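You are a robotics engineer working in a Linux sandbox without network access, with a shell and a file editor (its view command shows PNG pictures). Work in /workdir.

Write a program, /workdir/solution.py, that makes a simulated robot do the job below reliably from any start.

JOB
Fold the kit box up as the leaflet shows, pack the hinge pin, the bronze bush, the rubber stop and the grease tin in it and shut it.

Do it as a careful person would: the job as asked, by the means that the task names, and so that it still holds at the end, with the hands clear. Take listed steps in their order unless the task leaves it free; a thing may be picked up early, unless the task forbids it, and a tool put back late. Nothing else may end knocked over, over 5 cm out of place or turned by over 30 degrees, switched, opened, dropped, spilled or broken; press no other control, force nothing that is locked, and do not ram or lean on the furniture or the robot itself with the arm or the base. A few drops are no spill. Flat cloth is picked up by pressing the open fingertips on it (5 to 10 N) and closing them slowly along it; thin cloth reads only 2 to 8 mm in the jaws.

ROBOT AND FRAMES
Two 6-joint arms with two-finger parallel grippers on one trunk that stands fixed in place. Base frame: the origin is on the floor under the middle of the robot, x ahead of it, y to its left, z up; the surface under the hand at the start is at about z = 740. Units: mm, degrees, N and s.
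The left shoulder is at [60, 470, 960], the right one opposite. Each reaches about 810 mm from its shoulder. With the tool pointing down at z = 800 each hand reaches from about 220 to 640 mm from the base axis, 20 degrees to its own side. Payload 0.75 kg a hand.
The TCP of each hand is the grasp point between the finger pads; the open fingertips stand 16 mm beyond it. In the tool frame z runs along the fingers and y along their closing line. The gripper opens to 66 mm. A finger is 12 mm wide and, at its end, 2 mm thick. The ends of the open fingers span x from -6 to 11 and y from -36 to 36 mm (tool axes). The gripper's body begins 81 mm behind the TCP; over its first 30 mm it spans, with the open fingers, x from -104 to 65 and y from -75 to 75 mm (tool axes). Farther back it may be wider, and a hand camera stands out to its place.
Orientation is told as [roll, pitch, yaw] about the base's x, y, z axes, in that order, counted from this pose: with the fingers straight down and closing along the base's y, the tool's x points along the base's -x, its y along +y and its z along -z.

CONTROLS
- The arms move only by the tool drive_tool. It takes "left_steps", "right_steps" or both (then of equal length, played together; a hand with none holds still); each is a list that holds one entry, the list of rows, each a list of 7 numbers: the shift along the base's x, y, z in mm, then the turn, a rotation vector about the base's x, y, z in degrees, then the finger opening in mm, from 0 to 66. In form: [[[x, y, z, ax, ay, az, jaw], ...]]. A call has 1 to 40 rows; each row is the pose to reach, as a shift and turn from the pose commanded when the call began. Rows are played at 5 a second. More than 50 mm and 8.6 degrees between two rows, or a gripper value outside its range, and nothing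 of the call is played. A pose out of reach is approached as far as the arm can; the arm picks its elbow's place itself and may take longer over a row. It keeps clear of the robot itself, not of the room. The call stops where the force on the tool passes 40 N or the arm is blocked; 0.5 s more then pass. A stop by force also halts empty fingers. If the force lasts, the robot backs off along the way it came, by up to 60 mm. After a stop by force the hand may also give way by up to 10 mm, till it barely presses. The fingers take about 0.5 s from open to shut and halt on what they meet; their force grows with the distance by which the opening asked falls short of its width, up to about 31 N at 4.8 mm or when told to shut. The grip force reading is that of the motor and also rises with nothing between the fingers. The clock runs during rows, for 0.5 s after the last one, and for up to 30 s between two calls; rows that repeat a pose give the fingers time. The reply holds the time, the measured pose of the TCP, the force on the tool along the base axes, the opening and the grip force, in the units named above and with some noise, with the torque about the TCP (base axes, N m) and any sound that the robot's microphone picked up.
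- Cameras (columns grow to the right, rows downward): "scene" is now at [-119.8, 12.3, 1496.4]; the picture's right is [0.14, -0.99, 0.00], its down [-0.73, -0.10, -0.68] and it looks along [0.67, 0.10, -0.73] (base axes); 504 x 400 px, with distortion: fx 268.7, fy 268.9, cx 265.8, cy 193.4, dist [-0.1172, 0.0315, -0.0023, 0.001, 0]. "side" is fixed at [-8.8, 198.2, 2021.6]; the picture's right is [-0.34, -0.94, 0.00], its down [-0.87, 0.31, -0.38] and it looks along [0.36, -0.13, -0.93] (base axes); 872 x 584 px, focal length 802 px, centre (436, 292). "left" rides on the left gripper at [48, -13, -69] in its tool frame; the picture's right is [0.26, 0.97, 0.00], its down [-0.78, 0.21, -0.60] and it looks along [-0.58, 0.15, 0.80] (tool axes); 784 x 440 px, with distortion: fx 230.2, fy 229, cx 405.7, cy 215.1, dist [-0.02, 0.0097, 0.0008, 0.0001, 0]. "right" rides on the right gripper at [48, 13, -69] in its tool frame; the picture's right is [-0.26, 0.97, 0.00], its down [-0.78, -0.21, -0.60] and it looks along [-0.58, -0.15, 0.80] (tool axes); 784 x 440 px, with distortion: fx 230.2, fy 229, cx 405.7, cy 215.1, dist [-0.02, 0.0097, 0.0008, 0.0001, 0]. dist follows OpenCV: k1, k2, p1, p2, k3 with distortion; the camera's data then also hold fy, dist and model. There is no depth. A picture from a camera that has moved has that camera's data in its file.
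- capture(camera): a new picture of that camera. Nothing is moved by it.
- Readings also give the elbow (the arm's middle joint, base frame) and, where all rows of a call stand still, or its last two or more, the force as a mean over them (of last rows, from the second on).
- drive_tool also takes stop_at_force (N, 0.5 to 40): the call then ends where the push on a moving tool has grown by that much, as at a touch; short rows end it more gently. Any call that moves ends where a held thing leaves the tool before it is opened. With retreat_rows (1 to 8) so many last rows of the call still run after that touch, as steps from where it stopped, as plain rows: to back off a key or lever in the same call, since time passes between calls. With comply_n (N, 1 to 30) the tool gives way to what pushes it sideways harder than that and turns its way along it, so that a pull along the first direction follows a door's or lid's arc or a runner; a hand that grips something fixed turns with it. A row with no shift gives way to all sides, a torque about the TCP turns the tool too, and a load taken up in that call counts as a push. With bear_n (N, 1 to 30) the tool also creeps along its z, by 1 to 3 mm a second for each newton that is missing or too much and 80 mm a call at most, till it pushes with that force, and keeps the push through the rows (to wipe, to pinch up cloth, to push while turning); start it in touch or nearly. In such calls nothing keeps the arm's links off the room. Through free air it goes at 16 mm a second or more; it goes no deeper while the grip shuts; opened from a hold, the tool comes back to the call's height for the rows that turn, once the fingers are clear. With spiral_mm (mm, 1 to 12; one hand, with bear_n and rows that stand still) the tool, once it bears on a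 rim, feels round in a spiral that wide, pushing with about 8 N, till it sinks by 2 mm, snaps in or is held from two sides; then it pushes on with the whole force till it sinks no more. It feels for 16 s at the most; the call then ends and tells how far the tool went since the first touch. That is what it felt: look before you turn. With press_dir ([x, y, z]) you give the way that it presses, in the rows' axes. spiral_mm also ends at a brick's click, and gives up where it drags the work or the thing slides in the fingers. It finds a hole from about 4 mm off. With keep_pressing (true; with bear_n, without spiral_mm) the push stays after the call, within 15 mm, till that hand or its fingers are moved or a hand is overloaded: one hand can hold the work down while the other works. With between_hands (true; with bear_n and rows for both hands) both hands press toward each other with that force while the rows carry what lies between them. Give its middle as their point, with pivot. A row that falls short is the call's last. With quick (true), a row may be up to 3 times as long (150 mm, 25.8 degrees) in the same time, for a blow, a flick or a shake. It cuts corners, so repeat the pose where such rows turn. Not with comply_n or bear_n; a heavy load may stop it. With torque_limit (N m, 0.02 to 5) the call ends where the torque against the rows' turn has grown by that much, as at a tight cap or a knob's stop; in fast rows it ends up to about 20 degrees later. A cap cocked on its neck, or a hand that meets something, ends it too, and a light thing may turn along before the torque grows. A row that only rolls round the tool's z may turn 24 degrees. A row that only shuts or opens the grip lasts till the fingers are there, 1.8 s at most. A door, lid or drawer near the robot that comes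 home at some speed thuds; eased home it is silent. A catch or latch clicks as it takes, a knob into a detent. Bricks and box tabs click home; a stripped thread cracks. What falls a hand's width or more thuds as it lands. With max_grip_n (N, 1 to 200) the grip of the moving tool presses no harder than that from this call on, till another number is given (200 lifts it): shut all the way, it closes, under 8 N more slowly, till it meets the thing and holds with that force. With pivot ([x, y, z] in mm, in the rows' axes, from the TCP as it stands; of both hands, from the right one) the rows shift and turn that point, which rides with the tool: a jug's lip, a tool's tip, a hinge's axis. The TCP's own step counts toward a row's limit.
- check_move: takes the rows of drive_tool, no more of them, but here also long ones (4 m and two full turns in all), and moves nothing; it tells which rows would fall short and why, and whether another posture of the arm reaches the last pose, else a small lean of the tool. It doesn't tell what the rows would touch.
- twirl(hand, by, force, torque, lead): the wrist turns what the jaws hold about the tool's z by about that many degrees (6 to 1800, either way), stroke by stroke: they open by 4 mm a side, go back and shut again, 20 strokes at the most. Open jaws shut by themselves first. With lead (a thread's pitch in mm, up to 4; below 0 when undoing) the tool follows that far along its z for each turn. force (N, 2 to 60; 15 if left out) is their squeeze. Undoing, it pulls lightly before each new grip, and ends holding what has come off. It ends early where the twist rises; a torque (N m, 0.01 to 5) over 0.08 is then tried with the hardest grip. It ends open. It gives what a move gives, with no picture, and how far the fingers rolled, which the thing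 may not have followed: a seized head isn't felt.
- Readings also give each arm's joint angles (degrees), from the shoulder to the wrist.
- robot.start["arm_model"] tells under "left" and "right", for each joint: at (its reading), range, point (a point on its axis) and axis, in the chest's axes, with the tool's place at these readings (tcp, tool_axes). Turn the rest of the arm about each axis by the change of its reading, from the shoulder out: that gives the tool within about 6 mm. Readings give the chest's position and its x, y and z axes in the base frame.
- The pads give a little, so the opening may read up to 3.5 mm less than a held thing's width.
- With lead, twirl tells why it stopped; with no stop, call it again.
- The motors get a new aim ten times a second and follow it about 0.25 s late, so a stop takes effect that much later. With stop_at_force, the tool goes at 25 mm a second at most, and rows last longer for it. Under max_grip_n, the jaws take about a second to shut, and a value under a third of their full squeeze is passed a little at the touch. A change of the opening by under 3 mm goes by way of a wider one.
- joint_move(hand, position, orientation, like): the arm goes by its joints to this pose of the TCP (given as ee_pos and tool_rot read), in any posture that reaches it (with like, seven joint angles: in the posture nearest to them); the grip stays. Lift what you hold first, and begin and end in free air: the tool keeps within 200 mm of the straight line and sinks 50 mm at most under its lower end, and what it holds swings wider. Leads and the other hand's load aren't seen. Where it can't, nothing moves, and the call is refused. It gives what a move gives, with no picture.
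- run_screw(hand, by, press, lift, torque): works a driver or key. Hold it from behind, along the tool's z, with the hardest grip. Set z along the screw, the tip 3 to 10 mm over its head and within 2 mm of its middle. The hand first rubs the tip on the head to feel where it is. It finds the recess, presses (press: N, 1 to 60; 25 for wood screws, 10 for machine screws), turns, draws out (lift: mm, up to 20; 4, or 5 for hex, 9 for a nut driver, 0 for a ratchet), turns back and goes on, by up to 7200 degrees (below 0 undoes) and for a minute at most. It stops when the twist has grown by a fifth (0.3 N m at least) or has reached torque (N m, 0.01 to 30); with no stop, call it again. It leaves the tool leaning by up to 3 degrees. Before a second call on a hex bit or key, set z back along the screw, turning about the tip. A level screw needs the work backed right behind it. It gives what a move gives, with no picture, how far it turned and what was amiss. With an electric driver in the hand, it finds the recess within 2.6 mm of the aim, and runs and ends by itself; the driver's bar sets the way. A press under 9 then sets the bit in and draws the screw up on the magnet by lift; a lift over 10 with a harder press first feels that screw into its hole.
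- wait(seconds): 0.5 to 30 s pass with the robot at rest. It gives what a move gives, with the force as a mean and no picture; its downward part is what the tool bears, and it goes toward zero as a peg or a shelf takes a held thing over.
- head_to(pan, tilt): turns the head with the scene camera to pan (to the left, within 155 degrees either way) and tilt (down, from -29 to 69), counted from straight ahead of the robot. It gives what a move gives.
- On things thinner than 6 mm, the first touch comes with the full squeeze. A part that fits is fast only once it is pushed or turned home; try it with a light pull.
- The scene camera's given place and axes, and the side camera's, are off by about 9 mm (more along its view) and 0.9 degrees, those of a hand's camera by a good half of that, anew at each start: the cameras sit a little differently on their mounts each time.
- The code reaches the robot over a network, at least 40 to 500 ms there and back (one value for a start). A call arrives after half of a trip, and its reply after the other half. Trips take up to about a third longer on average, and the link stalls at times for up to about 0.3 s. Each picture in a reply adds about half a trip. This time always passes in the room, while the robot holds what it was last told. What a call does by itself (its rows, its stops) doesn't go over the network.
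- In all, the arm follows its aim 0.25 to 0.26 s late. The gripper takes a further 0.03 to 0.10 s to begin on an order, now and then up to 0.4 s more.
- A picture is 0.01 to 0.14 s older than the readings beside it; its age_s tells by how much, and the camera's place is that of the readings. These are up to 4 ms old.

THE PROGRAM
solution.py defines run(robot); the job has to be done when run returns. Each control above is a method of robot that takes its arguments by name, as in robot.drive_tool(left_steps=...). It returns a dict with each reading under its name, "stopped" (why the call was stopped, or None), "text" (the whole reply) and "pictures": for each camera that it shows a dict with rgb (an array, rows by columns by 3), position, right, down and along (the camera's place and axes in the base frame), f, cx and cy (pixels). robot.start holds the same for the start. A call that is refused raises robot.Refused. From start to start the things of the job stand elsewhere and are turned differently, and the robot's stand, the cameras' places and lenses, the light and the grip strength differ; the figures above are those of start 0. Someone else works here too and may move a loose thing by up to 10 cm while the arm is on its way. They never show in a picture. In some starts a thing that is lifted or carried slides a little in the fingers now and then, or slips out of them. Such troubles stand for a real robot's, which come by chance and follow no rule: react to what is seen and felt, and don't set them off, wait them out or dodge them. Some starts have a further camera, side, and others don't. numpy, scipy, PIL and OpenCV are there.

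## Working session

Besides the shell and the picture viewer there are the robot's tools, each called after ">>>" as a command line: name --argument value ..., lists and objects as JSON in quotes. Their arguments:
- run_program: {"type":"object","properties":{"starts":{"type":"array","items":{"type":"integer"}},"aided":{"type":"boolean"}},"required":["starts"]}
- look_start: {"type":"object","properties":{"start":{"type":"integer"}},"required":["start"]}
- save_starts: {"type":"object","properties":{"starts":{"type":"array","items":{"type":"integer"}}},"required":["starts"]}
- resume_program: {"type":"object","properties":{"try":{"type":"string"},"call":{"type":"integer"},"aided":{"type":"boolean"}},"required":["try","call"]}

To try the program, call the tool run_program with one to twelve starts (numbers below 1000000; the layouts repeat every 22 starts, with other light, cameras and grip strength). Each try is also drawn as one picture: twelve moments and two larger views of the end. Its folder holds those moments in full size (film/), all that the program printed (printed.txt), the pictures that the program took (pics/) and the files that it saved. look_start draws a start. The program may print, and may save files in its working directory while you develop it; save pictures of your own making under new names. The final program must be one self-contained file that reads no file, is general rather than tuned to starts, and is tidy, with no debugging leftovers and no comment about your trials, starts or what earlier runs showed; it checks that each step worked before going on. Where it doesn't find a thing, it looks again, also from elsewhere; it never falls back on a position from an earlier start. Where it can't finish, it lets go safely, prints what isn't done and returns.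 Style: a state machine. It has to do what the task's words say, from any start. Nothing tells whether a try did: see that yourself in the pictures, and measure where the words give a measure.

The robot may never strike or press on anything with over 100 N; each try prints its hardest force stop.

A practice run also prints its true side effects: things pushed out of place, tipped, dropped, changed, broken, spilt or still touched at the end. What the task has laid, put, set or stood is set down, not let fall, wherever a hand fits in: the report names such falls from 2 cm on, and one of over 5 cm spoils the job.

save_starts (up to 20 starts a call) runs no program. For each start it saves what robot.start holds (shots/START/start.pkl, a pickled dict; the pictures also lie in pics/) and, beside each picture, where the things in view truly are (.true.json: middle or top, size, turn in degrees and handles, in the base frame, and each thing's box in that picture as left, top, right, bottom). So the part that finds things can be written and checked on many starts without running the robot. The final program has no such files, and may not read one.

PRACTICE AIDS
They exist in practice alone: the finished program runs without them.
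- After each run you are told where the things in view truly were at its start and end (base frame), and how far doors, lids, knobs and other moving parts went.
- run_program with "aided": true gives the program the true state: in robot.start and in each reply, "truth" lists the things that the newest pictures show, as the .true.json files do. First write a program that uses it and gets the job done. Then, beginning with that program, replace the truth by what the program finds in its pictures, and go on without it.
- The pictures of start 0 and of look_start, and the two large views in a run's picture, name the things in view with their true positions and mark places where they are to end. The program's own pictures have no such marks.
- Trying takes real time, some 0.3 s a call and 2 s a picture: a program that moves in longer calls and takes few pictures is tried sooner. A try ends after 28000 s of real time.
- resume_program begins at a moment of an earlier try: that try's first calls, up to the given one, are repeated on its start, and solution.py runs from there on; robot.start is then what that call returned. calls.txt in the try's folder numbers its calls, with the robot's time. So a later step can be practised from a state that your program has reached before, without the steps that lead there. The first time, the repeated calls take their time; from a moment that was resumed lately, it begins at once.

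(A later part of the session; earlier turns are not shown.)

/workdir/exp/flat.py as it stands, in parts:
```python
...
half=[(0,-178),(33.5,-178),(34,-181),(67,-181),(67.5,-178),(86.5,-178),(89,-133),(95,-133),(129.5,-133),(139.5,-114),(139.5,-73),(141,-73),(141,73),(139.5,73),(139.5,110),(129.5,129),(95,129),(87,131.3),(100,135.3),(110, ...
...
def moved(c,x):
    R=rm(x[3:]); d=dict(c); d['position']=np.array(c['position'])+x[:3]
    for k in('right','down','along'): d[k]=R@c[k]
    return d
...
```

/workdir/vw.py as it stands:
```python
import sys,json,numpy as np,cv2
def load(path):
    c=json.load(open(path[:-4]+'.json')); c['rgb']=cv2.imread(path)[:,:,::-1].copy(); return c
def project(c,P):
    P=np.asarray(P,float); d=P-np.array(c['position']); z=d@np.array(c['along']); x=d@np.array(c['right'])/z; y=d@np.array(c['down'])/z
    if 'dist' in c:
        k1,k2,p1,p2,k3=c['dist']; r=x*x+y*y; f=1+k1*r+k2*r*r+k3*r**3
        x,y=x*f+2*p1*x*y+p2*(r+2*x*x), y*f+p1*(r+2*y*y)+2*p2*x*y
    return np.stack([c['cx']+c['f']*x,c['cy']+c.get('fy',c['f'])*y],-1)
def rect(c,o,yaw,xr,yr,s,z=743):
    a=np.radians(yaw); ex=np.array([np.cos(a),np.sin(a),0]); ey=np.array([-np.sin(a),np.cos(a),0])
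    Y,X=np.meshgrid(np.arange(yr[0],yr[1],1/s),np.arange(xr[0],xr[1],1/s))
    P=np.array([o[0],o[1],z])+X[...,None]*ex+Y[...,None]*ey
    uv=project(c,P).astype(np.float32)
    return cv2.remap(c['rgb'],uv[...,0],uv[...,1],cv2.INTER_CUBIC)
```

```bash
cd /workdir
cat > src/00_head.py <<'EOF'
"""Folds the kit box as its leaflet shows, packs the four parts and shuts the lid."""
import cv2
import numpy as np
from scipy.ndimage import map_coordinates
from scipy.spatial.transform import Rotation

TABLE = 740.0
UP = np.array([0.0, 0.0, 1.0])
RAD = np.pi / 180


class Trouble(Exception):
    """A step of the job could not be done."""


def vec(*values):
    return np.array(values, float)


def unit(v):
    return np.asarray(v, float) / np.linalg.norm(v, axis=-1, keepdims=True)


def sin(degrees):
    return np.sin(degrees * RAD)


def cos(degrees):
    return np.cos(degrees * RAD)


def turn(rotvec):
    """Rotation matrix of a rotation vector in degrees."""
    return cv2.Rodrigues(np.asarray(rotvec, float) * RAD)[0]


def rotvec(matrix):
    return Rotation.from_matrix(matrix).as_rotvec(degrees=True)


def wrap(degrees, period=360):
    return (degrees + period / 2) % period - period / 2


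def sample(image, pixels):
    return map_coordinates(image, [pixels[..., 1], pixels[..., 0]], order=1, mode="nearest")
EOF
cat > src/10_arm.py <<'EOF'


# ---------------------------------------------------------------- arms

TIP = vec(4.1, 0, 16)
UPPER_ARM, FOREARM, HAND_LENGTH = np.hypot(59.55, 300), 300.0, 199.7
LINKS = np.array([[0, 0, 0], [59.55, 0, 300], [200, 0, 0], [100, 0, 0], [105, 0, 0], [94.7, 0, 0]])
FLANGE = np.array([[0, 0, 1], [0, 1, 0], [-1, 0, 0.0]])
JOINT_RANGE = np.array([[-175, -104, 2, -175, -105, -175], [175, 70, 178, 175, 126, 175.0]])
FRICTION = vec(0.2, 0.75, 0.45, 0.3, 0.25, 0.5)


class Pose:
    """Place of the point midway between the fingertips, the tool's axes and the jaw opening."""

    def __init__(self, tip, axes, jaw):
        self.tip, self.axes, self.jaw = np.asarray(tip, float), axes, float(jaw)

    @property
    def tcp(self):
        return self.tip - self.axes @ TIP

    def shifted(self, by):
        return Pose(self.tip + by, self.axes, self.jaw)

    def with_jaw(self, jaw):
        return Pose(self.tip, self.axes, jaw)

    def toward(self, other, part):
        swing = rotvec(other.axes @ self.axes.T)
        return Pose(self.tip + part * (other.tip - self.tip), turn(swing * part) @ self.axes,
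                    self.jaw + part * (other.jaw - self.jaw))


def tool_axes(along, camera_side):
    """Tool axes with the fingers pointing `along` and the hand camera toward `camera_side`."""
    z = unit(along)
    y = unit(np.cross(z, camera_side))
    return np.stack([np.cross(y, z), y, z], 1)


class Arm:
    """Kinematics of one arm, and what is known of the errors of its readings."""

    def __init__(self, name, reply):
        self.name, self.side = name, 1 if name == "left" else -1
        self.shoulder = vec(60, 470 * self.side, 960)
        self.errors = np.zeros(18)
        self.mount_error = np.zeros(6)
        self.friction = FRICTION.copy()
        self.sliding = np.zeros(6)
        self.lag = np.zeros(6)
        self.read(reply)
        self.aim = self.joints.copy()
        self.command = self.pose_at(self.joints, self.opening)
        self.jaw = self.opening
        picture, pose = reply["pictures"][name], self.command
        self.mount = (pose.axes.T @ (picture["position"] - pose.tcp),
                      pose.axes.T @ np.stack([picture[k] for k in ("right", "down", "along")], 1))

    def read(self, reply):
        self.joints = np.delete(np.array(reply[self.name + "_joint angles"], float), 2)
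        self.opening = reply[self.name + "_opening"]
        self.force = np.array(reply.get(self.name + "_mean force", reply[self.name + "_ft_force"]))

    def chain(self, q):
        """Points on and directions of the joint axes, then the TCP and the tool's axes."""
        s = self.side
        local = np.array([[0, 0, -s], [0, 1, 0], [0, 1, 0], [-s, 0, 0], [0, 1, 0], [-s, 0, 0.0]])
        frame, at, points, axes = np.eye(3), self.shoulder, [], []
        for axis, angle, link in zip(local, q - vec(0, 0, 90, 0, 0, 0), LINKS):
            points.append(at)
            axes.append(frame @ axis)
            frame = frame @ turn(axis * angle)
            at = at + frame @ link
        return np.array(points), np.array(axes), at, frame @ FLANGE

    def pose_at(self, q, jaw):
        tcp, axes = self.chain(q)[2:]
        return Pose(tcp + axes @ TIP, axes, jaw)

    def solve(self, pose):
        """Joint angles for a pose; one beyond reach gives the stretched arm."""
        wrist = pose.tcp - HAND_LENGTH * pose.axes[:, 2] - self.shoulder
        span = np.linalg.norm(wrist)
        heading = np.arctan2(wrist[1], wrist[0]) / RAD
        at_shoulder = np.arccos(min(1, (UPPER_ARM ** 2 + span ** 2 - FOREARM ** 2) / (2 * UPPER_ARM * span)))
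        at_elbow = np.arccos(max(-1, (UPPER_ARM ** 2 + FOREARM ** 2 - span ** 2) / (2 * UPPER_ARM * FOREARM)))
        crook = np.arctan2(300, 59.55)
        lift = (crook - np.arcsin(wrist[2] / span) - at_shoulder) / RAD
        bend = 270 - (crook + at_elbow) / RAD
        m = (turn(UP * heading) @ turn([0, lift + bend - 90, 0])).T @ pose.axes @ FLANGE.T
        return vec(-self.side * heading, lift, bend, -self.side * np.arctan2(m[1, 0], -m[2, 0]) / RAD,
                   np.arccos(np.clip(m[0, 0], -1, 1)) / RAD, -self.side * np.arctan2(m[0, 1], m[0, 2]) / RAD)

    def room(self, pose):
        """Degrees to spare at the tightest joint, counting a stretched elbow and a straight wrist."""
        q = self.solve(pose)
        return min((q - JOINT_RANGE[0]).min(), (JOINT_RANGE[1] - q).min(), (q[2] - 18) / 2, q[4] - 8)

    def error_basis(self, q):
        """Joint errors per unit of offset, of play and of sag under the arm's own weight."""
        points, axes, tcp, tool = self.chain(q)
        hand = points[4] + 0.45 * (tcp - points[4]) - 15 * tool[:, 0]
        torque = np.zeros(6)
        for joints, mass, centre in ((2, 0.8, points[1:3].mean(0)), (4, 0.75, points[[2, 4]].mean(0)), (6, 1.0, hand)):
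            moment = np.cross(centre - points[:joints], -0.00981 * mass * UP)
            torque[:joints] += (axes[:joints] * moment).sum(1)
        return np.hstack([np.eye(6), np.diag(np.tanh(torque / 0.08)), np.diag(torque)])

    def true_joints(self, q):
        return q + self.error_basis(q) @ self.errors

    @property
    def pose(self):
        """Where the hand truly is."""
        return self.pose_at(self.true_joints(self.joints), self.opening)

    @property
    def goal(self):
        """Where the hand was last sent."""
        return self.pose_at(self.true_joints(self.aim), self.jaw)

    def command_for(self, pose):
        """The pose to ask for next, so that the hand truly comes to `pose`."""
        q = self.solve(pose)
        q = q - self.error_basis(q - self.errors[:6]) @ self.errors
        self.sliding = np.clip(self.sliding + (q - self.aim) / 0.25, -1, 1)
        self.aim, self.jaw = q, pose.jaw
        asked = self.pose_at(q + self.friction * self.sliding, pose.jaw)
        return Pose(asked.tip + self.lag[:3], asked.axes @ turn(self.lag[3:]), pose.jaw)

    def miss(self):
        """Shift (base axes) and turn (tool axes) from where the hand is to where it was sent."""
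        goal, pose = self.goal, self.pose
        return np.r_[goal.tip - pose.tip, rotvec(pose.axes.T @ goal.axes)]


class Body:
    """Moves the two arms along lists of true poses."""

    def __init__(self, robot):
        self.robot = robot
        self.left, self.right = Arm("left", robot.start), Arm("right", robot.start)
        self.arms = (self.left, self.right)
        self.heard = ""

    def take(self, reply):
        for arm in self.arms:
            arm.read(reply)
        self.heard += reply["text"]

    def play(self, tracks, **options):
        """Plays one pose a row for each arm in `tracks`; tells whether all rows were played."""
        length = max(map(len, tracks.values()))
        rows = {arm: [] for arm in tracks}
        for i in range(length):
            last = {arm: rows[arm][-1] if rows[arm] else arm.command for arm in tracks}
            ahead = {arm: arm.command_for(track[min(i, len(track) - 1)]) for arm, track in tracks.items()}
            parts = max(steps_between(last[arm], ahead[arm], 45, 8.4) for arm in tracks)
            for arm in tracks:
                rows[arm] += [last[arm].toward(ahead[arm], k / parts) for k in range(1, parts + 1)]
        for first in range(0, max(map(len, rows.values())), 40):
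            steps = {}
            for arm in tracks:
                chunk, base = rows[arm][first:first + 40], arm.command
                steps[arm.name + "_steps"] = [[np.r_[p.tcp - base.tcp, rotvec(p.axes @ base.axes.T),
                                                     np.clip(p.jaw, 0, 66)].round(3).tolist() for p in chunk]]
                arm.command = chunk[-1]
            reply = self.robot.drive_tool(**steps, **options)
            self.take(reply)
            if reply["stopped"] or "out of reach" in reply["text"]:
                for arm in tracks:
                    arm.aim, arm.sliding, arm.lag = arm.joints.copy(), np.zeros(6), np.zeros(6)
                    arm.command = arm.pose_at(arm.joints, arm.jaw)
                return False
        return True

    def move(self, arm, poses, step=20, rest=1, **options):
        """Goes through the poses in straight lines, `step` mm a row."""
        return self.play({arm: straight(arm.goal, poses, step) + [poses[-1]] * rest}, **options)

    def settle(self, arm, within=1.5, tries=3):
        """In free air: makes up for what the hand fell short of its goal."""
        for _ in range(tries):
            miss = arm.miss()
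            if np.linalg.norm(miss[:3]) < within:
                break
            arm.lag += np.clip(miss, -12, 12) * vec(0.9, 0.9, 0.9, 0.5, 0.5, 0.5)
            self.play({arm: [arm.goal] * 2})


def steps_between(a, b, step, swing=7.5):
    return max(1, int(np.ceil(np.linalg.norm(b.tip - a.tip) / step)),
               int(np.ceil(np.linalg.norm(rotvec(b.axes @ a.axes.T)) / swing)))


def straight(start, poses, step):
    track = []
    for a, b in zip([start] + poses, poses):
        count = steps_between(a, b, step)
        track += [a.toward(b, k / count) for k in range(1, count + 1)]
    return track


def swung(arm, start, end, step=35):
    """A track with the fingertips on a straight line and the wrist turning the way its joints allow."""
    first, last = arm.solve(start), arm.solve(end)
    count = max(steps_between(start, end, step, 6.5), int(np.ceil(np.abs(last - first).max() / 9)))
    track = []
    for part in np.arange(1, count + 1) / count:
        pose = arm.pose_at(first + part * (last - first), end.jaw)
        level = start.tip[2] + part * (end.tip[2] - start.tip[2])
        track.append(pose.shifted(UP * max(0, level - pose.tip[2])))
    return track
EOF
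cat > src/20_card.py <<'EOF'


# ---------------------------------------------------------------- the card

HALF = 1.5


def mirrored(half):
    return half + [(-u, v) for u, v in half[::-1]]


def panel_table():
    """Name: (parent, a point of the crease, way from the crease into the panel, outline).

    Flat-card coordinates: u away from the robot, v toward the lid, from the floor's middle."""
    table = {
        "floor": (None, (0, 0), (0, 1), mirrored([(91.5, -76.5), (91.5, 76.5)])),
        "front": ("floor", (0, -76.5), (0, -1), mirrored([(93, -125.5), (93, -76.5)])),
        "rim": ("front", (0, -125.5), (0, -1), mirrored([(89, -132.5), (89, -125.5)])),
        "inner": ("rim", (0, -132.5), (0, -1), mirrored([(86.5, -178), (89, -132.5)])),
        "back": ("floor", (0, 76.5), (0, 1), mirrored([(91.5, 76.5), (91.5, 125.5)])),
        "lid": ("back", (0, 125.5), (0, 1), mirrored([(88, 125.5), (88, 268.5)])),
        "flap": ("lid", (0, 268.5), (0, 1), mirrored([(83, 268.5), (71, 308.5)])),
    }
    for name, s in (("near", -1), ("far", 1)):
        for part, parent, crease, way, outline in (
                ("side", "floor", (91.5, 0), (1, 0), [(91.5, -73), (141, -73), (141, 73), (91.5, 73)]),
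                ("front ear", name + " side", (117, -73), (0, -1),
                 [(95, -133), (129.5, -133), (139.5, -114), (139.5, -73), (95, -73)]),
                ("back ear", name + " side", (117, 73), (0, 1),
                 [(95, 73), (139.5, 73), (139.5, 110), (129.5, 129), (95, 129)]),
                ("wing", "lid", (87, 197), (1, 0),
                 [(87, 131.3), (100, 135.3), (110, 144.5), (119, 158.5), (128.3, 176), (128.3, 246.3), (87, 261.3)])):
            table[f"{name} {part}"] = (parent, (s * crease[0], crease[1]), (s * way[0], way[1]),
                                       [(s * u, v) for u, v in outline][::s])
    return table


class Panel:
    """One stiff piece of the card, with points along its cut edges."""

    def __init__(self, name, parent, crease, way, outline):
        self.name, self.parent = name, parent
        self.crease, self.way = vec(*crease, 0), vec(*way, 0)
        self.axis = np.cross(self.way, UP)
        self.corners = np.array([(u, v, 0.0) for u, v in outline])
        self.sides = np.roll(self.corners, -1, 0) - self.corners
        self.normals = np.cross(unit(self.sides), UP)

    def covers(self, points, margin=0.0):
        return (points @ self.normals.T - (self.corners * self.normals).sum(1)).max(-1) < margin

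    def border(self, spacing):
        points, normals = [], []
        for corner, side, normal in zip(self.corners, self.sides, self.normals):
            length = np.linalg.norm(side)
            for along in np.arange(3, length - 2, spacing):
                points.append(corner + side * along / length)
                normals.append(normal)
        points, normals = np.array(points), np.array(normals)
        if self.name == "inner":
            points[(normals[:, 1] < -0.9) & (np.abs(np.abs(points[:, 0]) - 50.5) < 17), 1] -= 3
        return points, normals


PANELS = {name: Panel(name, *row) for name, row in panel_table().items()}
CREASES = [name for name in PANELS if name != "floor"]


def card_edges(spacing=4):
    """Points on all panel borders: their panel, place, outward normal and whether they lie on a crease."""
    owner, points, normals, creased = [], [], [], []
    for index, panel in enumerate(PANELS.values()):
        at, out = panel.border(spacing)
        shared = np.zeros(len(at), bool)
        for child in PANELS.values():
            if child.parent == panel.name:
                shared |= child.covers(at + 0.5 * out)
        at, out = at[~shared], out[~shared]
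        owner += [index] * len(at)
        points.append(at)
        normals.append(out)
        creased.append((out @ panel.way < -0.99) & (panel.parent is not None))
    return np.array(owner), np.vstack(points), np.vstack(normals), np.concatenate(creased)


EDGE_OWNER, EDGE_POINTS, EDGE_NORMALS, EDGE_CREASED = card_edges()


class Card:
    """Where the card lies and how far each crease is folded; `hand` is -1 with the lid to the right."""

    def __init__(self, x, y, yaw, hand):
        self.state = np.r_[x, y, yaw, np.zeros(len(CREASES))]
        self.hand = hand

    def __getitem__(self, crease):
        return self.state[3 + CREASES.index(crease)]

    def __setitem__(self, crease, angle):
        self.state[3 + CREASES.index(crease)] = angle

    def folded(self, angles=()):
        """A copy with some creases at other angles."""
        other = Card(0, 0, 0, self.hand)
        other.state = self.state.copy()
        for crease, angle in dict(angles).items():
            other[crease] = angle
        return other

    @property
    def axes(self):
        return turn(UP * self.state[2]) * vec(1, self.hand, 1)

    def at(self, u, v, height):
        """Base-frame place of a point given from the floor's middle and above the table."""
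        return vec(*self.state[:2], TABLE) + self.axes @ vec(u, v, height)

    def frames(self):
        """For each panel the (matrix, shift) that takes its flat coordinates to the base frame."""
        frames = {"floor": (self.axes, self.at(0, 0, HALF))}
        for name, angle in zip(CREASES, self.state[3:]):
            panel = PANELS[name]
            matrix, shift = frames[panel.parent]
            fold = turn(panel.axis * angle)
            frames[name] = (matrix @ fold, shift + matrix @ (panel.crease - fold @ panel.crease))
        return frames

    def point(self, name, u, v, lift=0.0):
        matrix, shift = self.frames()[name]
        return matrix @ vec(u, v, lift) + shift

    def edges(self):
        """Edge points, their outward normals and their panels' face normals in the base frame."""
        matrices, shifts = (np.array(x)[EDGE_OWNER] for x in zip(*self.frames().values()))
        return (np.einsum("nij,nj->ni", matrices, EDGE_POINTS) + shifts,
                np.einsum("nij,nj->ni", matrices, EDGE_NORMALS), matrices[:, :, 2])

    def hits(self, eye, points, margin=0.0):
        """Per panel and point: how far beyond the point the sight line meets that panel (inf if not)."""
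        rays = points - eye
        distance = np.linalg.norm(rays, axis=1)
        beyond = []
        for name, (matrix, shift) in self.frames().items():
            origin, way = (eye - shift) @ matrix, rays @ matrix
            reach = -origin[2] / (way[:, 2] + 1e-9)
            met = PANELS[name].covers(origin + reach[:, None] * way, margin) & (reach > 0)
            beyond.append(np.where(met, (reach - 1) * distance, np.inf))
        return np.array(beyond)

    def motions(self, points, owner):
        """How the points move per unit of each state variable."""
        moves = np.zeros((len(self.state), len(points), 3))
        moves[0, :, 0] = moves[1, :, 1] = 1
        moves[2] = np.cross(UP, points - self.at(0, 0, 0)) * RAD
        frames = self.frames()
        for index, name in enumerate(PANELS):
            mine = owner == index
            while name != "floor":
                panel, (matrix, shift) = PANELS[name], frames[name]
                moves[3 + CREASES.index(name), mine] = self.hand * RAD * np.cross(
                    matrix @ panel.axis, points[mine] - matrix @ panel.crease - shift)
                name = panel.parent
        return moves
EOF
cat > src/30_sight.py <<'EOF'


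# ---------------------------------------------------------------- seeing

FINGER_OUTLINE = (((14.6, 11.45, -10), (9.3, 0.4, 16)), ((9.3, 0, 16), (-1, 0, 16)), ((-1, 0, 16), (-13.05, 3.1, -20)))


class View:
    """A picture with its camera, whose place can be corrected."""

    def __init__(self, picture):
        self.picture = picture
        self.eye = np.array(picture["position"], float)
        axes = np.stack([picture[k] for k in ("right", "down", "along")], 1)
        self.axes = Rotation.from_matrix(axes).as_matrix()
        self.doubt = vec(15, 15, 15, 3, 3, 3)
        self.rgb = cv2.GaussianBlur(np.asarray(picture["rgb"], np.float32), (0, 0), 0.7)
        self.light = self.rgb.mean(2)
        self.tan = self.rgb[..., 0] - self.rgb[..., 2]
        self.hue = self.tan / (self.light + 10)

    def nudge(self, by):
        self.eye, self.axes = self.eye + by[:3], turn(by[3:]) @ self.axes

    def project(self, points):
        c = self.picture
        local = (points - self.eye) @ self.axes
        depth = np.maximum(local[..., 2], 0.35 * np.hypot(local[..., 0], local[..., 1]) + 1e-6)
        x, y = local[..., 0] / depth, local[..., 1] / depth
        k1, k2, p1, p2, k3 = c.get("dist", np.zeros(5))
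        r = x * x + y * y
        bulge = 1 + r * (k1 + r * (k2 + r * k3))
        x, y = x * bulge + 2 * p1 * x * y + p2 * (r + 2 * x * x), y * bulge + p1 * (r + 2 * y * y) + 2 * p2 * x * y
        return np.stack([c["cx"] + c["f"] * x, c["cy"] + c.get("fy", c["f"]) * y], -1)

    def shows(self, pixels, border=3):
        return ((pixels > border) & (pixels < vec(*self.light.shape[::-1]) - 1 - border)).all(-1)

    def across(self, points, along, outward):
        """Pixels of edge points and the unit normals of the edges in the picture."""
        pixels = self.project(points)
        tangent = self.project(points + 0.1 * along) - pixels
        normals = unit(tangent[:, ::-1] * vec(1, -1) + 1e-12)
        sense = ((self.project(points + 0.1 * outward) - pixels) * normals).sum(1)
        return pixels, normals * np.where(sense < 0, -1, 1)[:, None]

    def slopes(self, points, normals):
        """Pixels across each edge per mm that its point moves, and per unit that the camera is nudged."""
        pixels = self.project(points)
        per_mm = np.stack([((self.project(points + 0.1 * e) - pixels) * normals).sum(1) * 10 for e in np.eye(3)], 1)
        return per_mm, -np.hstack([per_mm, np.cross(points - self.eye, per_mm) * RAD])

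    def from_above(self, xs, ys, height):
        """The picture laid on a level plane, rows along x; also which cells it shows."""
        grid = np.stack(np.broadcast_arrays(xs[:, None], ys[None, :], height), -1)
        pixels = self.project(grid).astype(np.float32)
        return cv2.remap(self.rgb, pixels[..., 0], pixels[..., 1], cv2.INTER_LINEAR), self.shows(pixels, 1)


def peaks(response, offsets, weight=1.0):
    """Sub-pixel offset and height of the best peak in each row."""
    inner = response[:, 1:-1]
    tops = (inner >= response[:, :-2]) & (inner >= response[:, 2:])
    score = (response * weight)[:, 1:-1] * tops
    best, rows = score.argmax(1) + 1, np.arange(len(response))
    a, b, c = response[rows, best - 1], response[rows, best], response[rows, best + 1]
    shift = np.clip(0.5 * (a - c) / (a - 2 * b + c - 1e-9), -1, 1)
    return offsets[best] + shift * (offsets[1] - offsets[0]), score.max(1)


def fit_flat(view, card, reaches=(20, 10, 5, 3, 3)):
    """Moves the camera until the flat card's outline fits. Gives the fit's information matrix or None."""
    points, outward, _ = card.edges()
    beside = np.isfinite(card.hits(view.eye, points + 6 * outward)).any(0)
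    points, outward = points[~beside], outward[~beside]
    points[:, 2] += np.where(((view.eye - points) * outward).sum(1) > 0, -HALF, HALF)
    along = np.cross(UP, outward)
    pixels, normals = view.across(points, along, outward)
    shown = view.shows(pixels)
    if shown.sum() < 40:
        return None
    lit = cv2.erode(view.light, np.ones((5, 5))) > 0.22 * np.percentile(view.light, 85)
    hue, axes, total = np.where(lit, cv2.blur(view.hue, (3, 3)), np.nan), view.axes, np.zeros(6)
    span = np.arange(-2, 2.01, 1 / view.doubt[3]) * view.doubt[3]

    def contrast(tilt):
        view.axes = turn(tilt) @ axes
        moved = view.project(points[shown])
        return np.nansum(np.clip(sample(hue, moved - 6 * normals[shown]) - sample(hue, moved + 6 * normals[shown]), -0.5, 0.5))

    total[3:] = max((axes @ vec(a, b, 0) for a in span for b in span), key=contrast)
    view.axes = turn(total[3:]) @ axes
    for reach in reaches:
        pixels, normals = view.across(points, along, outward)
        offsets = np.arange(-reach - 3, reach + 3.1, 0.5)
        line = pixels[:, None] + normals[:, None] * offsets[:, None]
        tan, light, tint = (sample(image, line) for image in (view.tan, view.light, view.hue))
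        plain = (tint[:, :-12] - tint[:, 12:] > 0.25) & (light[:, 12:] > 0.25 * light[:, :-12])
        found, strength = peaks(tan[:, 5:-7] - tan[:, 7:-5], offsets[6:-6], plain)
        good = view.shows(pixels) & (strength > 4)
        if good.sum() < 40:
            return None
        slope, step, scale = view.slopes(points[good], normals[good])[1], np.zeros(6), reach
        for _ in range(6):
            weight = 1 / (1 + ((found[good] - slope @ step) / scale) ** 2)
            information = slope.T @ (slope * weight[:, None])
            step = np.linalg.solve(information + np.diag(view.doubt ** -2),
                                   slope.T @ (weight * found[good]) - total / view.doubt ** 2)
            scale = max(0.6, reach / 8, scale / 2)
        view.nudge(step)
        total += step
    close = np.abs(found[good] - slope @ step) < 0.8
    return information if close.sum() > max(40, 0.7 * good.sum()) else None


def flat_mask(card, xs, ys):
    mask = np.zeros((len(xs), len(ys)), np.float32)
    for name, (matrix, shift) in card.frames().items():
        corners = (PANELS[name].corners @ matrix.T + shift)[:, 1::-1]
        cv2.fillConvexPoly(mask, np.round((corners - (ys[0], xs[0])) / (xs[1] - xs[0]) * 16).astype(np.int32), 1, shift=4)
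    return mask


def find_flat(view):
    """The flat card that best explains the tan patch on the table, and how well it does."""
    xs, ys, around = np.arange(-150, 1000, 5.0), np.arange(-750, 750, 5.0), np.arange(-340, 341, 5.0)
    rgb, shown = view.from_above(xs, ys, TABLE + 3)
    tan = (rgb[..., 0] - rgb[..., 2]) * shown
    middle = tan[(xs > 250) & (xs < 650)][:, np.abs(ys) < 450]
    low, high = np.percentile(middle, (30, 90))
    tan = np.clip((tan - low) / (high - low + 1e-6), 0, 1).astype(np.float32)
    best = (-np.inf, None)
    for hand in (1, -1):
        for yaw in range(-88, 90, 4):
            inside = flat_mask(Card(0, 0, yaw, hand), around, around)
            ring = cv2.dilate(inside, np.ones((9, 9))) - inside
            score = cv2.matchTemplate(tan, inside / inside.sum() - ring / ring.sum(), cv2.TM_CCORR)
            row, column = np.unravel_index(score.argmax(), score.shape)
            if score.max() > best[0]:
                best = (score.max(), Card(xs[row] + 340, ys[column] + 340, yaw, hand))
    return best[1], best[0]


def fit_mount(arm, pictures):
    """Shift and turn of the hand camera on its mount, from the open fingers in its pictures; with information."""
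    view = View(dict(pictures[0], rgb=np.mean([p["rgb"] for p in pictures], 0)))
    view.eye, view.axes = arm.mount
    points, along = [], []
    for s in (1, -1):
        for ends in FINGER_OUTLINE:
            a, b = (np.array(ends) + vec(0, 33, 0)) * vec(1, s, 1)
            points += [a + (b - a) * part for part in np.linspace(0.15, 0.85, 9)]
            along += [unit(b - a) * s] * 9
    points, along = np.array(points), np.array(along)
    outward = np.cross(unit(points - view.eye), along)
    normals = view.across(points, along, outward)[1]
    shifts = np.stack(np.meshgrid(*[np.arange(-18, 18.1, 1.2)] * 3), -1).reshape(-1, 1, 3)
    pixels, shade = view.project(points - shifts), np.log(np.clip(view.light, 10, 80))
    total = np.r_[shifts[(sample(shade, pixels + 4 * normals) - sample(shade, pixels - 4 * normals)).sum(1).argmax(), 0], 0, 0, 0]
    view.nudge(total)
    prior = vec(4, 4, 5, 0.3, 0.3, 0.3) ** -2
    for reach in (8, 5, 3, 3):
        pixels, normals = view.across(points, along, outward)
        offsets = np.arange(-reach - 1, reach + 1.1, 0.5)
        light = sample(view.light, pixels[:, None] + normals[:, None] * offsets[:, None])
        found = peaks(light[:, 4:] - light[:, :-4], offsets[2:-2])[0]
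        slope, step = view.slopes(points, normals)[1], np.zeros(6)
        for scale in (reach, 2, 1):
            weight = 1 / (1 + ((found - slope @ step) / scale) ** 2)
            information = slope.T @ (slope * weight[:, None]) + np.diag(prior)
            step = np.linalg.solve(information, slope.T @ (weight * found) - prior * total)
        view.nudge(step)
        total += step
    return total, information


def hand_view(arm, picture):
    """The view of a hand camera, placed as well as the arm's errors are known."""
    view = View(picture)
    axes = view.axes @ Rotation.from_matrix(arm.mount[1]).as_matrix().T
    view.joints = arm.solve(Pose(view.eye + axes @ (TIP - arm.mount[0]), axes, 0))
    tcp, true_axes = arm.chain(arm.true_joints(view.joints))[2:]
    view.eye = tcp + true_axes @ (arm.mount[0] + arm.mount_error[:3])
    view.axes = true_axes @ turn(arm.mount_error[3:]) @ axes.T @ view.axes
    return view


ERROR_DOUBT = vec(1, 1, 1, 2, 2, 2, 0.01, 0.2, 0.2, 0.25, 0.25, 0.25, 0.01, 0.1, 0.15, 0.5, 0.5, 0.5)


def calibrate(arms, pictures, card):
    """Finds both arms' errors and the card's place from hand pictures of the flat card.

    Gives the number of pictures that fitted for each arm."""
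    size = 24 * len(arms) + 3
    fixed, pull, rows, counts = np.zeros((size, size)), np.zeros(size), [], []
    fixed[-3:, -3:] = np.diag(vec(20, 20, 3) ** -2)
    for index, arm in enumerate(arms):
        joints, mount = slice(24 * index, 24 * index + 18), slice(24 * index + 18, 24 * index + 24)
        fixed[joints, joints] = np.diag(ERROR_DOUBT ** -2)
        pull[joints] = -arm.errors / ERROR_DOUBT ** 2
        arm.mount_error, fixed[mount, mount] = fit_mount(arm, pictures[arm])
        counts.append(0)
        for picture in pictures[arm]:
            view = hand_view(arm, picture)
            eye, axes = view.eye, view.axes
            information = fit_flat(view, card)
            if information is None:
                continue
            points, spins, _, tool = arm.chain(arm.true_joints(view.joints))
            slope = np.zeros((6, size))
            slope[:, joints] = np.vstack([np.cross(spins, eye - points).T * RAD, spins.T]) @ arm.error_basis(view.joints)
            slope[:, mount] = np.kron(np.eye(2), tool)
            slope[0, -3] = slope[1, -2] = -1
            slope[:, -1] = -np.r_[np.cross(UP, eye - card.at(0, 0, 0)) * RAD, UP]
            spread = np.linalg.inv(information + 1e-4 * np.eye(6)) + np.diag(vec(0.7, 0.7, 0.5, 0.15, 0.15, 0.15) ** 2)
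            rows.append((slope, np.r_[view.eye - eye, rotvec(view.axes @ axes.T)], np.linalg.inv(spread)))
            counts[-1] += 1
    trust = np.ones(len(rows))
    for _ in range(5):
        found = np.linalg.solve(fixed + sum(t * a.T @ w @ a for t, (a, _, w) in zip(trust, rows)),
                                pull + sum(t * a.T @ w @ b for t, (a, b, w) in zip(trust, rows)))
        trust = [1 / (1 + (a @ found - b) @ w @ (a @ found - b) / 20) for a, b, w in rows]
    for a, b, w in rows: note("cal", (a @ found - b).round(1), round((a @ found - b) @ w @ (a @ found - b), 1))  # DEV
    for index, arm in enumerate(arms):
        arm.errors = arm.errors + found[24 * index:24 * index + 18]
        arm.mount_error = arm.mount_error + found[24 * index + 18:24 * index + 24]
    card.state[:3] += found[-3:]
    return counts
EOF
cat > exp/dev.py <<'EOF'


import pickle, time, traceback
np.set_printoptions(suppress=True, linewidth=220, precision=1)
_NOTES = []
def note(*a):
    _NOTES.append(" ".join(f"{x:.1f}" if isinstance(x, float) else str(x) for x in a))
    if globals().get("OFFLINE"): print(_NOTES[-1])
class Spy:
    def __init__(s, robot):
        s._r = robot; s.start = robot.start; s.Refused = robot.Refused; s.log = []; s.true = {}; s.n = 0; s._eat(robot.start)
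        global SPY; SPY = s
    def _eat(s, r):
        s.fresh = {t["name"]: t for t in r.get("truth") or []}; s.true.update(s.fresh)
    def __getattr__(s, k):
        def f(**kw):
            r = getattr(s._r, k)(**kw); s.n += 1; s._eat(r)
            if k != "check_move":
                for l in r["text"].split("\n"):
                    if not l.startswith(("t:", "left_", "right_", "chest", "head", "taken", "left joints allow", "right joints allow")): note(f"   !call {s.n}:", l[:200])
            return r
        return f
    def angles(s, hand=1):
        out = {}
        for n, t in s.fresh.items():
            if "now" in t:
                n = n[8:].replace("left", "near" if hand > 0 else "far").replace("right", "far" if hand > 0 else "near").replace("lid wing", "wing").replace("lid flap", "flap").replace("wall top", "rim").replace(" wall", "")
                out[n] = t["now"]
        return out
    def tell(s, hand=1):
        b = s.fresh.get("kit box", {})
        return f"#{s.n} box {b.get('centre')} {b.get('yaw')} tilt {b.get('tilt')} " + " ".join(f"{k}={v:.0f}" for k, v in sorted(s.angles(hand).items()) if abs(v) > 1.5)
    def save(s):
        pickle.dump(s.log, open("log.pkl", "wb")); open("notes.txt", "w").write("\n".join(_NOTES) + "\n")
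EOF
cat > build.sh <<'EOF'
#!/bin/bash
# ./build.sh exp/eN.py : practice build;  lib.py is for offline use
cd /workdir
(cat src/*.py exp/dev.py; echo "OFFLINE=True") > lib.py
[ -n "$1" ] && cat src/*.py exp/dev.py $1 > solution.py && python3 -m py_compile solution.py
true
EOF
chmod +x build.sh; ./build.sh; cat > exp/t1.py <<'EOF'
import sys; sys.path.insert(0,'/workdir')
from lib import *
import json
for s in range(22):
    st=pickle.load(open(f'shots/{s}/start.pkl','rb')); v=View(st['pictures']['scene']); t=time.time(); c,sc=find_flat(v); v.doubt=vec(9,9,9,1,1,1); e=v.eye; ok=fit_flat(v,c,(5,3,2,2))
    T=[t for t in json.load(open(f'shots/{s}/pics/000_scene.true.json'))['things'] if t['name']=='kit box'][0]
    print(s,c.state[:3],c.hand,round(sc,2),T['centre'],T['yaw'],ok is not None,v.eye-e,round(time.time()-t,1))
for s in (0,):
    L=pickle.load(open(f'runs/004_start{s}/log.pkl','rb'))
    class R: start=L[0]
    b=Body(R); c,_=find_flat(View([r for r in L if r['tag'].startswith('cap scene')][0]['pictures']['scene']))
    pics={a:[r['pictures'][a.name] for i,r in enumerate(L) if r['tag'].startswith('cap '+a.name) and L[i-1][a.name+'_opening']>65 and L[i-1][a.name+'_joint angles'][5]>5] for a in b.arms}
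    import lib; lib.OFFLINE=False
    for k in range(2):
        t=time.time(); print(calibrate(b.arms,pics,c),[len(v) for v in pics.values()],c.state[:3],time.time()-t); lib.OFFLINE=True
    for a in b.arms: print(a.errors,a.mount_error)
EOF
python3 exp/t1.py
```

```text
0 [460. -25.  -8.] 1 0.86 [475.0, -29.0, 741.0] -8.0 True [-22.1   8.2 -18.6] 0.2
1 [350.  85.   0.] -1 0.79 [339.0, 95.0, 741.0] -179.0 True [ -2.1   2.1 -12.2] 0.2
2 [405. -30. -16.] -1 0.81 [383.0, -41.0, 741.0] 164.0 True [  3.3   6.8 -10.2] 0.2
3 [445.  60.  -8.] 1 0.85 [437.0, 65.0, 741.0] -8.0 True [ -0.3   0.6 -12.5] 0.2
4 [ 455. -105.   28.] -1 0.83 [443.0, -93.0, 741.0] -153.0 True [ -4.2 -25.6 -13.4] 0.2
5 [480. 145. -28.] -1 0.85 [471.0, 140.0, 741.0] 151.0 True [-13.    5.5  13.7] 0.2
6 [385.   5. -16.] -1 0.82 [396.0, 7.0, 741.0] 164.0 True [-23.1  10.5   4.6] 0.2
7 [425. -70.   0.] 1 0.81 [432.0, -84.0, 741.0] -1.0 True [-23.8   2.1   4.7] 0.2
8 [475. -60.   0.] 1 0.81 [477.0, -65.0, 741.0] 1.0 True [-6.8  3.  -6.9] 0.2
9 [340.   0. -16.] 1 0.78 [332.0, -7.0, 741.0] -17.0 True [  0.6   8.5 -12.2] 0.2
10 [405. -60.  -4.] 1 0.86 [398.0, -78.0, 741.0] -6.0 True [-17.6  -3.   -8.2] 0.2
11 [500. -65.  12.] 1 0.86 [471.0, -76.0, 741.0] 11.0 True [10.  -3.5 -1.4] 0.2
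12 [435. -40. -16.] 1 0.82 [411.0, -54.0, 741.0] -15.0 True [  4.9  16.4 -13.8] 0.2
13 [ 445. -100.    4.] 1 0.85 [455.0, -109.0, 741.0] 5.0 True [-18.8  10.1  -5.9] 0.2
14 [455. -30.  16.] 1 0.84 [472.0, -21.0, 741.0] 18.0 True [-10.1   4.2 -18.3] 0.2
15 [450. -10.   8.] 1 0.85 [444.0, -2.0, 741.0] 7.0 True [ -6.9 -15.8 -13.9] 0.2
16 [450.  65.  32.] 1 0.83 [433.0, 60.0, 741.0] 33.0 True [-3.9 -1.9 -0.4] 0.2
17 [ 430. -100.  -12.] 1 0.81 [422.0, -96.0, 741.0] -11.0 True [  9.6   1.4 -14.4] 0.2
18 [ 430. -165.  -12.] 1 0.84 [461.0, -161.0, 741.0] -11.0 True [-30.1   5.7 -10.3] 0.2
19 [420. -15.  20.] 1 0.85 [421.0, -23.0, 741.0] 19.0 True [-8.5 -2.2  0.5] 0.2
20 [450.  10.  16.] 1 0.77 [443.0, -7.0, 741.0] 16.0 True [  8.    4.2 -21.6] 0.2
21 [ 455. -150.    0.] 1 0.82 [458.0, -141.0, 741.0] -2.0 True [ -9.  -17.6 -17.4] 0.2
[10, 11] [11, 11] [482.3 -29.1  -7.7] 1.3027005195617676
cal [-0.5  0.6  0.1  0.   0.  -0. ] 1.1
cal [-1.2  0.9  0.7 -0.2 -0.6  0.1] 4.0
cal [ 0.5 -0.8 -0.9  0.2  0.1 -0. ] 0.8
cal [-1.   0.1 -0.8 -0.1 -0.1  0.1] 1.4
cal [-0.3 -1.6 -1.1 -0.1  0.1  0. ] 3.9
cal [ 0.5  1.9  1.8 -0.   0.2 -0.3] 6.9
cal [-1.1 -0.4 -0.7  0.  -0.1  0.1] 3.0
cal [-0.3 -1.4 -2.5 -0.2 -0.2  0.1] 3.1
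cal [ 0.1 -0.1  1.4  0.1  0.2 -0. ] 2.7
cal [ 0.5  0.2  1.4  0.1  0.2 -0.1] 4.1
cal [-1.7  0.9  3.5 -0.  -0.5 -0.1] 27.2
cal [ 0.2  1.  -1.  -0.1 -0.   0. ] 5.0
cal [ 0.4  0.5  0.6 -0.2 -0.1  0. ] 1.4
cal [-0.6  2.6  2.7 -0.6 -0.7  0.2] 15.9
cal [-0.2  4.1  3.3 -0.5 -0.8  0.6] 14.5
cal [ 0.7  2.2  0.  -0.5  0.2  0. ] 14.1
cal [ 1.7  0.8 -0.5 -0.4  0.4 -0.2] 6.4
cal [-0.4 -0.7 -0.3 -0.   0.1  0.1] 1.5
cal [-0.6 -1.9 -0.7  0.1  0.1  0.2] 7.4
cal [-0.2  1.   0.4  0.1 -0.1 -0.1] 3.3
cal [-0.5  2.5 -1.2 -0.8 -0.  -0.2] 5.0
[10, 11] [11, 11] [482.4 -29.   -7.7] 1.1964390277862549
[-0.8  0.1 -0.5  1.7 -1.4 -1.7  0.   0.  -0.   0.  -0.1  0.   0.   0.   0.1 -0.  -0.1 -0. ] [-0.8 -2.5  5.7 -0.6 -0.5 -0.3]
[-0.6  0.   0.3  1.9 -1.5  2.2  0.   0.   0.   0.   0.1  0.   0.  -0.  -0.1  0.1 -0.2 -0. ] [ 5.5 -7.6  4.6  0.2  0.2 -0.1]
```

```bash
cd /workdir; cat > src/40_job.py <<'EOF'


# ---------------------------------------------------------------- the job

def leaning(arm, heading, tilt, spin=0.0):
    """Tool axes leaning `tilt` from upright toward `heading` (0: to the other arm, 90: away from the robot)."""
    s = arm.side
    return turn(UP * s * (heading - 90)) @ turn([0, -tilt, 0]) @ np.diag([-1.0, 1, -1]) @ turn(UP * s * spin)


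class Job:
    def __init__(self, robot):
        self.robot, self.body = robot, Body(robot)
        self.card = None

    def picture(self, camera):
        picture = self.robot.capture(camera=camera)["pictures"][camera]
        SPY.log.append(dict(camera=camera, picture=picture, n=SPY.n, true=dict(SPY.fresh), angles=SPY.angles(self.card.hand if self.card else 1), state=None if self.card is None else self.card.state.copy(), hand=self.card and self.card.hand, arms={a.name: (a.joints, a.opening, a.errors, a.mount_error, a.mount) for a in self.body.arms}))  # DEV
        return picture

    def swing(self, goals):
        return self.body.play({arm: swung(arm, arm.goal, pose) + [pose] for arm, pose in goals.items()})

    def parked(self, arm):
        return Pose(vec(300, 330 * arm.side, 960), leaning(arm, 45, 0), 66)

    def survey(self):
        body = self.body
        self.swing({arm: self.parked(arm) for arm in body.arms})
        self.robot.head_to(pan=0, tilt=52)
        scene = View(self.picture("scene"))
        self.card, score = find_flat(scene)
        middle = self.card.at(0, 64, 0)
        pictures = {arm: [] for arm in body.arms}
        for arm in body.arms:
            for ahead, aside, height, *lean in ((-60, 170, 150, 35, 0, 0), (50, 170, 120, -10, 20, 0), (0, 200, 80, 0, 30, 0),
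                                                (-30, 60, 110, 10, 30, -80), (-120, 100, 110, 60, 15, 0), (10, 90, 130, 40, 20, 70)):
                pose = Pose(middle + vec(ahead, aside * arm.side, height), leaning(arm, *lean), 66)
                for _ in range(15):
                    if arm.room(pose) < 5:
                        pose = pose.shifted(15 * unit((arm.shoulder - pose.tip) * vec(1, 1, 0)))
                self.swing({arm: pose})
                note(arm.name, arm.solve(pose), "miss", arm.miss(), arm.aim - arm.joints, arm.sliding)  # DEV
                arm.lag += 0.5 * arm.miss()
                pictures[arm].append(self.picture(arm.name))
            self.swing({arm: self.parked(arm)})
        for _ in range(2):
            counts = calibrate(body.arms, pictures, self.card)
        note(counts, self.card.state[:3], [(a.errors, a.mount_error, a.lag) for a in body.arms], SPY.tell())  # DEV
        self.lid_arm, self.front_arm = body.arms[::self.card.hand]
EOF
cat > exp/e3.py <<'EOF'
def run(robot):
    j=Job(Spy(robot)); b=j.body
    try:
        j.survey(); c=j.card; H,W=j.lid_arm,j.front_arm
        def say(tag,a=None):
            a=a or W; note(tag,(a.pose.tip-c.at(0,0,0))@c.axes,'miss',a.miss()[:3],'F',a.force,SPY.tell())
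        hold=Pose(c.at(10,55,3),leaning(H,20,40),50)
        j.swing({H:hold.shifted(UP*40)}); b.move(H,[hold.shifted(UP*15)]); b.settle(H); say('above',H)
        b.move(H,[hold.shifted(UP*-4)],step=6); say('hold',H)
        R=c.axes@turn([0,-15,0])@leaning(W,0,35)
        def P(u,h,v=-40): return Pose(c.at(u,v,h)-R@vec(5.2,33,0),R,66)
        j.swing({W:P(-152,50)}); b.move(W,[P(-152,10)]); b.settle(W); say('above')
        for h in (4,1,-1,-3): b.move(W,[P(-152,h)],step=5); say(f'down {h}')
        for u,h in ((-143,-2),(-137,-2),(-134,-1),(-134,3),(-133,7),(-130,12)): b.move(W,[P(u,h)],step=3); say(f'{u} {h}')
        for cam in('side','left','right'): j.picture(cam)
        A=lambda a,r=38:P(-91.5-r*cos(a),1.5+r*sin(a))
        cur=20
        for top in (45,90,120,150,165):
            b.move(W,[A(a) for a in np.arange(cur,top+1,5)][::-2][::-1]); say(f'top {top}')
            cur=max(10,top-75)
            b.move(W,[A(a) for a in np.arange(top,cur-1,-10)]); say(f'back {cur}')
            for cam in('side','left','right','scene'): j.picture(cam)
            say('pics')
        b.move(W,[P(-150,60),P(-150,100)])
        for k in range(4): j.robot.wait(seconds=10); j.picture('side'); say('wait')
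    except Exception: note(traceback.format_exc())
    finally: SPY.save()
EOF
./build.sh exp/e3.py
```

```text
(no output)
```

>>> run_program --starts '[10]' --aided true

```text
start 10: the program ran to its end; ended at 152 s after 90 calls; force stops 0; side effects: kit box is still touched; picture: runs/006_start10/film.png
truly, at the start (base frame, mm): kit box middle [398.0, -78.0, 741.0], turned -6.0 degrees; hinge pin middle [347.0, -432.0, 750.0], turned -134.0 degrees; kit box inside top [398.0, -76.0, 743.0], turned -6.0 degrees; bronze bush middle [675.0, -194.0, 750.0], turned -173.0 degrees; rubber stop middle [344.0, 301.0, 750.0], turned -116.0 degrees; grease tin middle [472.0, 345.0, 750.0], turned 21.0 degrees; kit box left lid wing middle [314.0, 132.0, 741.0], turned to 0.0 degrees (shut 90.0, open 0.0); kit box lid middle [419.0, 118.0, 741.0], turned to 0.0 degrees (shut 90.0, open 0.0); kit box left back ear middle [293.0, 34.0, 741.0], turned to 0.0 degrees (shut 90.0, open 0.0); kit box back wall middle [409.0, 23.0, 741.0], turned to -0.0 degrees (shut 90.0, open 0.0); kit box lid flap middle [428.0, 209.0, 741.0], turned to 0.0 degrees (shut 90.0, open 0.0); kit box left front ear middle [272.0, -168.0, 741.0], turned to -0.0 degrees (shut 90.0, open 0.0); kit box front wall middle [388.0, -179.0, 741.0], turned to -0.0 degrees (shut 90.0, open 0.0); kit box wall top middle [385.0, -206.0, 741.0], turned to -0.0 degrees (shut 90.0, open 0.0); kit box left side middle [283.0, -66.0, 741.0], turned to 0.0 degrees (shut 90.0, open 0.0); kit box inner wall middle [382.0, -234.0, 741.0], turned to -0.0 degrees (shut 90.0, open 0.0)
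truly, at the end (base frame, mm): kit box middle [399.0, -79.0, 741.0], turned -6.0 degrees; hinge pin middle [347.0, -432.0, 750.0], turned -134.0 degrees; kit box inside top [400.0, -78.0, 743.0], turned -6.0 degrees; bronze bush middle [675.0, -194.0, 750.0], turned -173.0 degrees; rubber stop middle [344.0, 301.0, 750.0], turned -116.0 degrees; grease tin middle [472.0, 345.0, 750.0], turned 21.0 degrees; kit box back wall middle [410.0, 21.0, 741.0], turned to 0.0 degrees (shut 90.0, open 0.0); kit box left side middle [284.0, -67.0, 742.0], turned to 0.0 degrees (shut 90.0, open 0.0); kit box left front ear middle [274.0, -169.0, 742.0], turned to -0.0 degrees (shut 90.0, open 0.0); kit box right back ear middle [525.0, 9.0, 742.0], turned to 0.0 degrees (shut 90.0, open 0.0); kit box right side middle [515.0, -91.0, 742.0], turned to 0.0 degrees (shut 90.0, open 0.0); kit box left back ear middle [294.0, 33.0, 742.0], turned to 0.0 degrees (shut 90.0, open 0.0); kit box lid middle [420.0, 117.0, 741.0], turned to -0.0 degrees (shut 90.0, open 0.0); kit box front wall middle [389.0, -180.0, 741.0], turned to -0.0 degrees (shut 90.0, open 0.0); kit box right lid wing middle [525.0, 109.0, 741.0], turned to 0.0 degrees (shut 90.0, open 0.0); kit box wall top middle [386.0, -208.0, 741.0], turned to 0.0 degrees (shut 90.0, open 0.0)
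truly, parts that move: kit box left lid wing turns from 90 (shut) to 0 (open) degrees: 0 at the start, 0 to 0 on the way, 0 at the end; kit box lid turns from 90 (shut) to 0 (open) degrees: 0 at the start, 0 to 0 on the way, -0 at the end; kit box left back ear turns from 90 (shut) to 0 (open) degrees: 0 at the start, 0 to 0 on the way, 0 at the end; kit box back wall turns from 90 (shut) to 0 (open) degrees: -0 at the start, -0 to -0 on the way, 0 at the end; kit box lid flap turns from 90 (shut) to 0 (open) degrees: 0 at the start, 0 to 0 on the way, 0 at the end; kit box left front ear turns from 90 (shut) to 0 (open) degrees: -0 at the start, -0 to -0 on the way, -0 at the end; kit box front wall turns from 90 (shut) to 0 (open) degrees: -0 at the start, -0 to -0 on the way, -0 at the end; kit box wall top turns from 90 (shut) to 0 (open) degrees: -0 at the start, -0 to -0 on the way, 0 at the end
```

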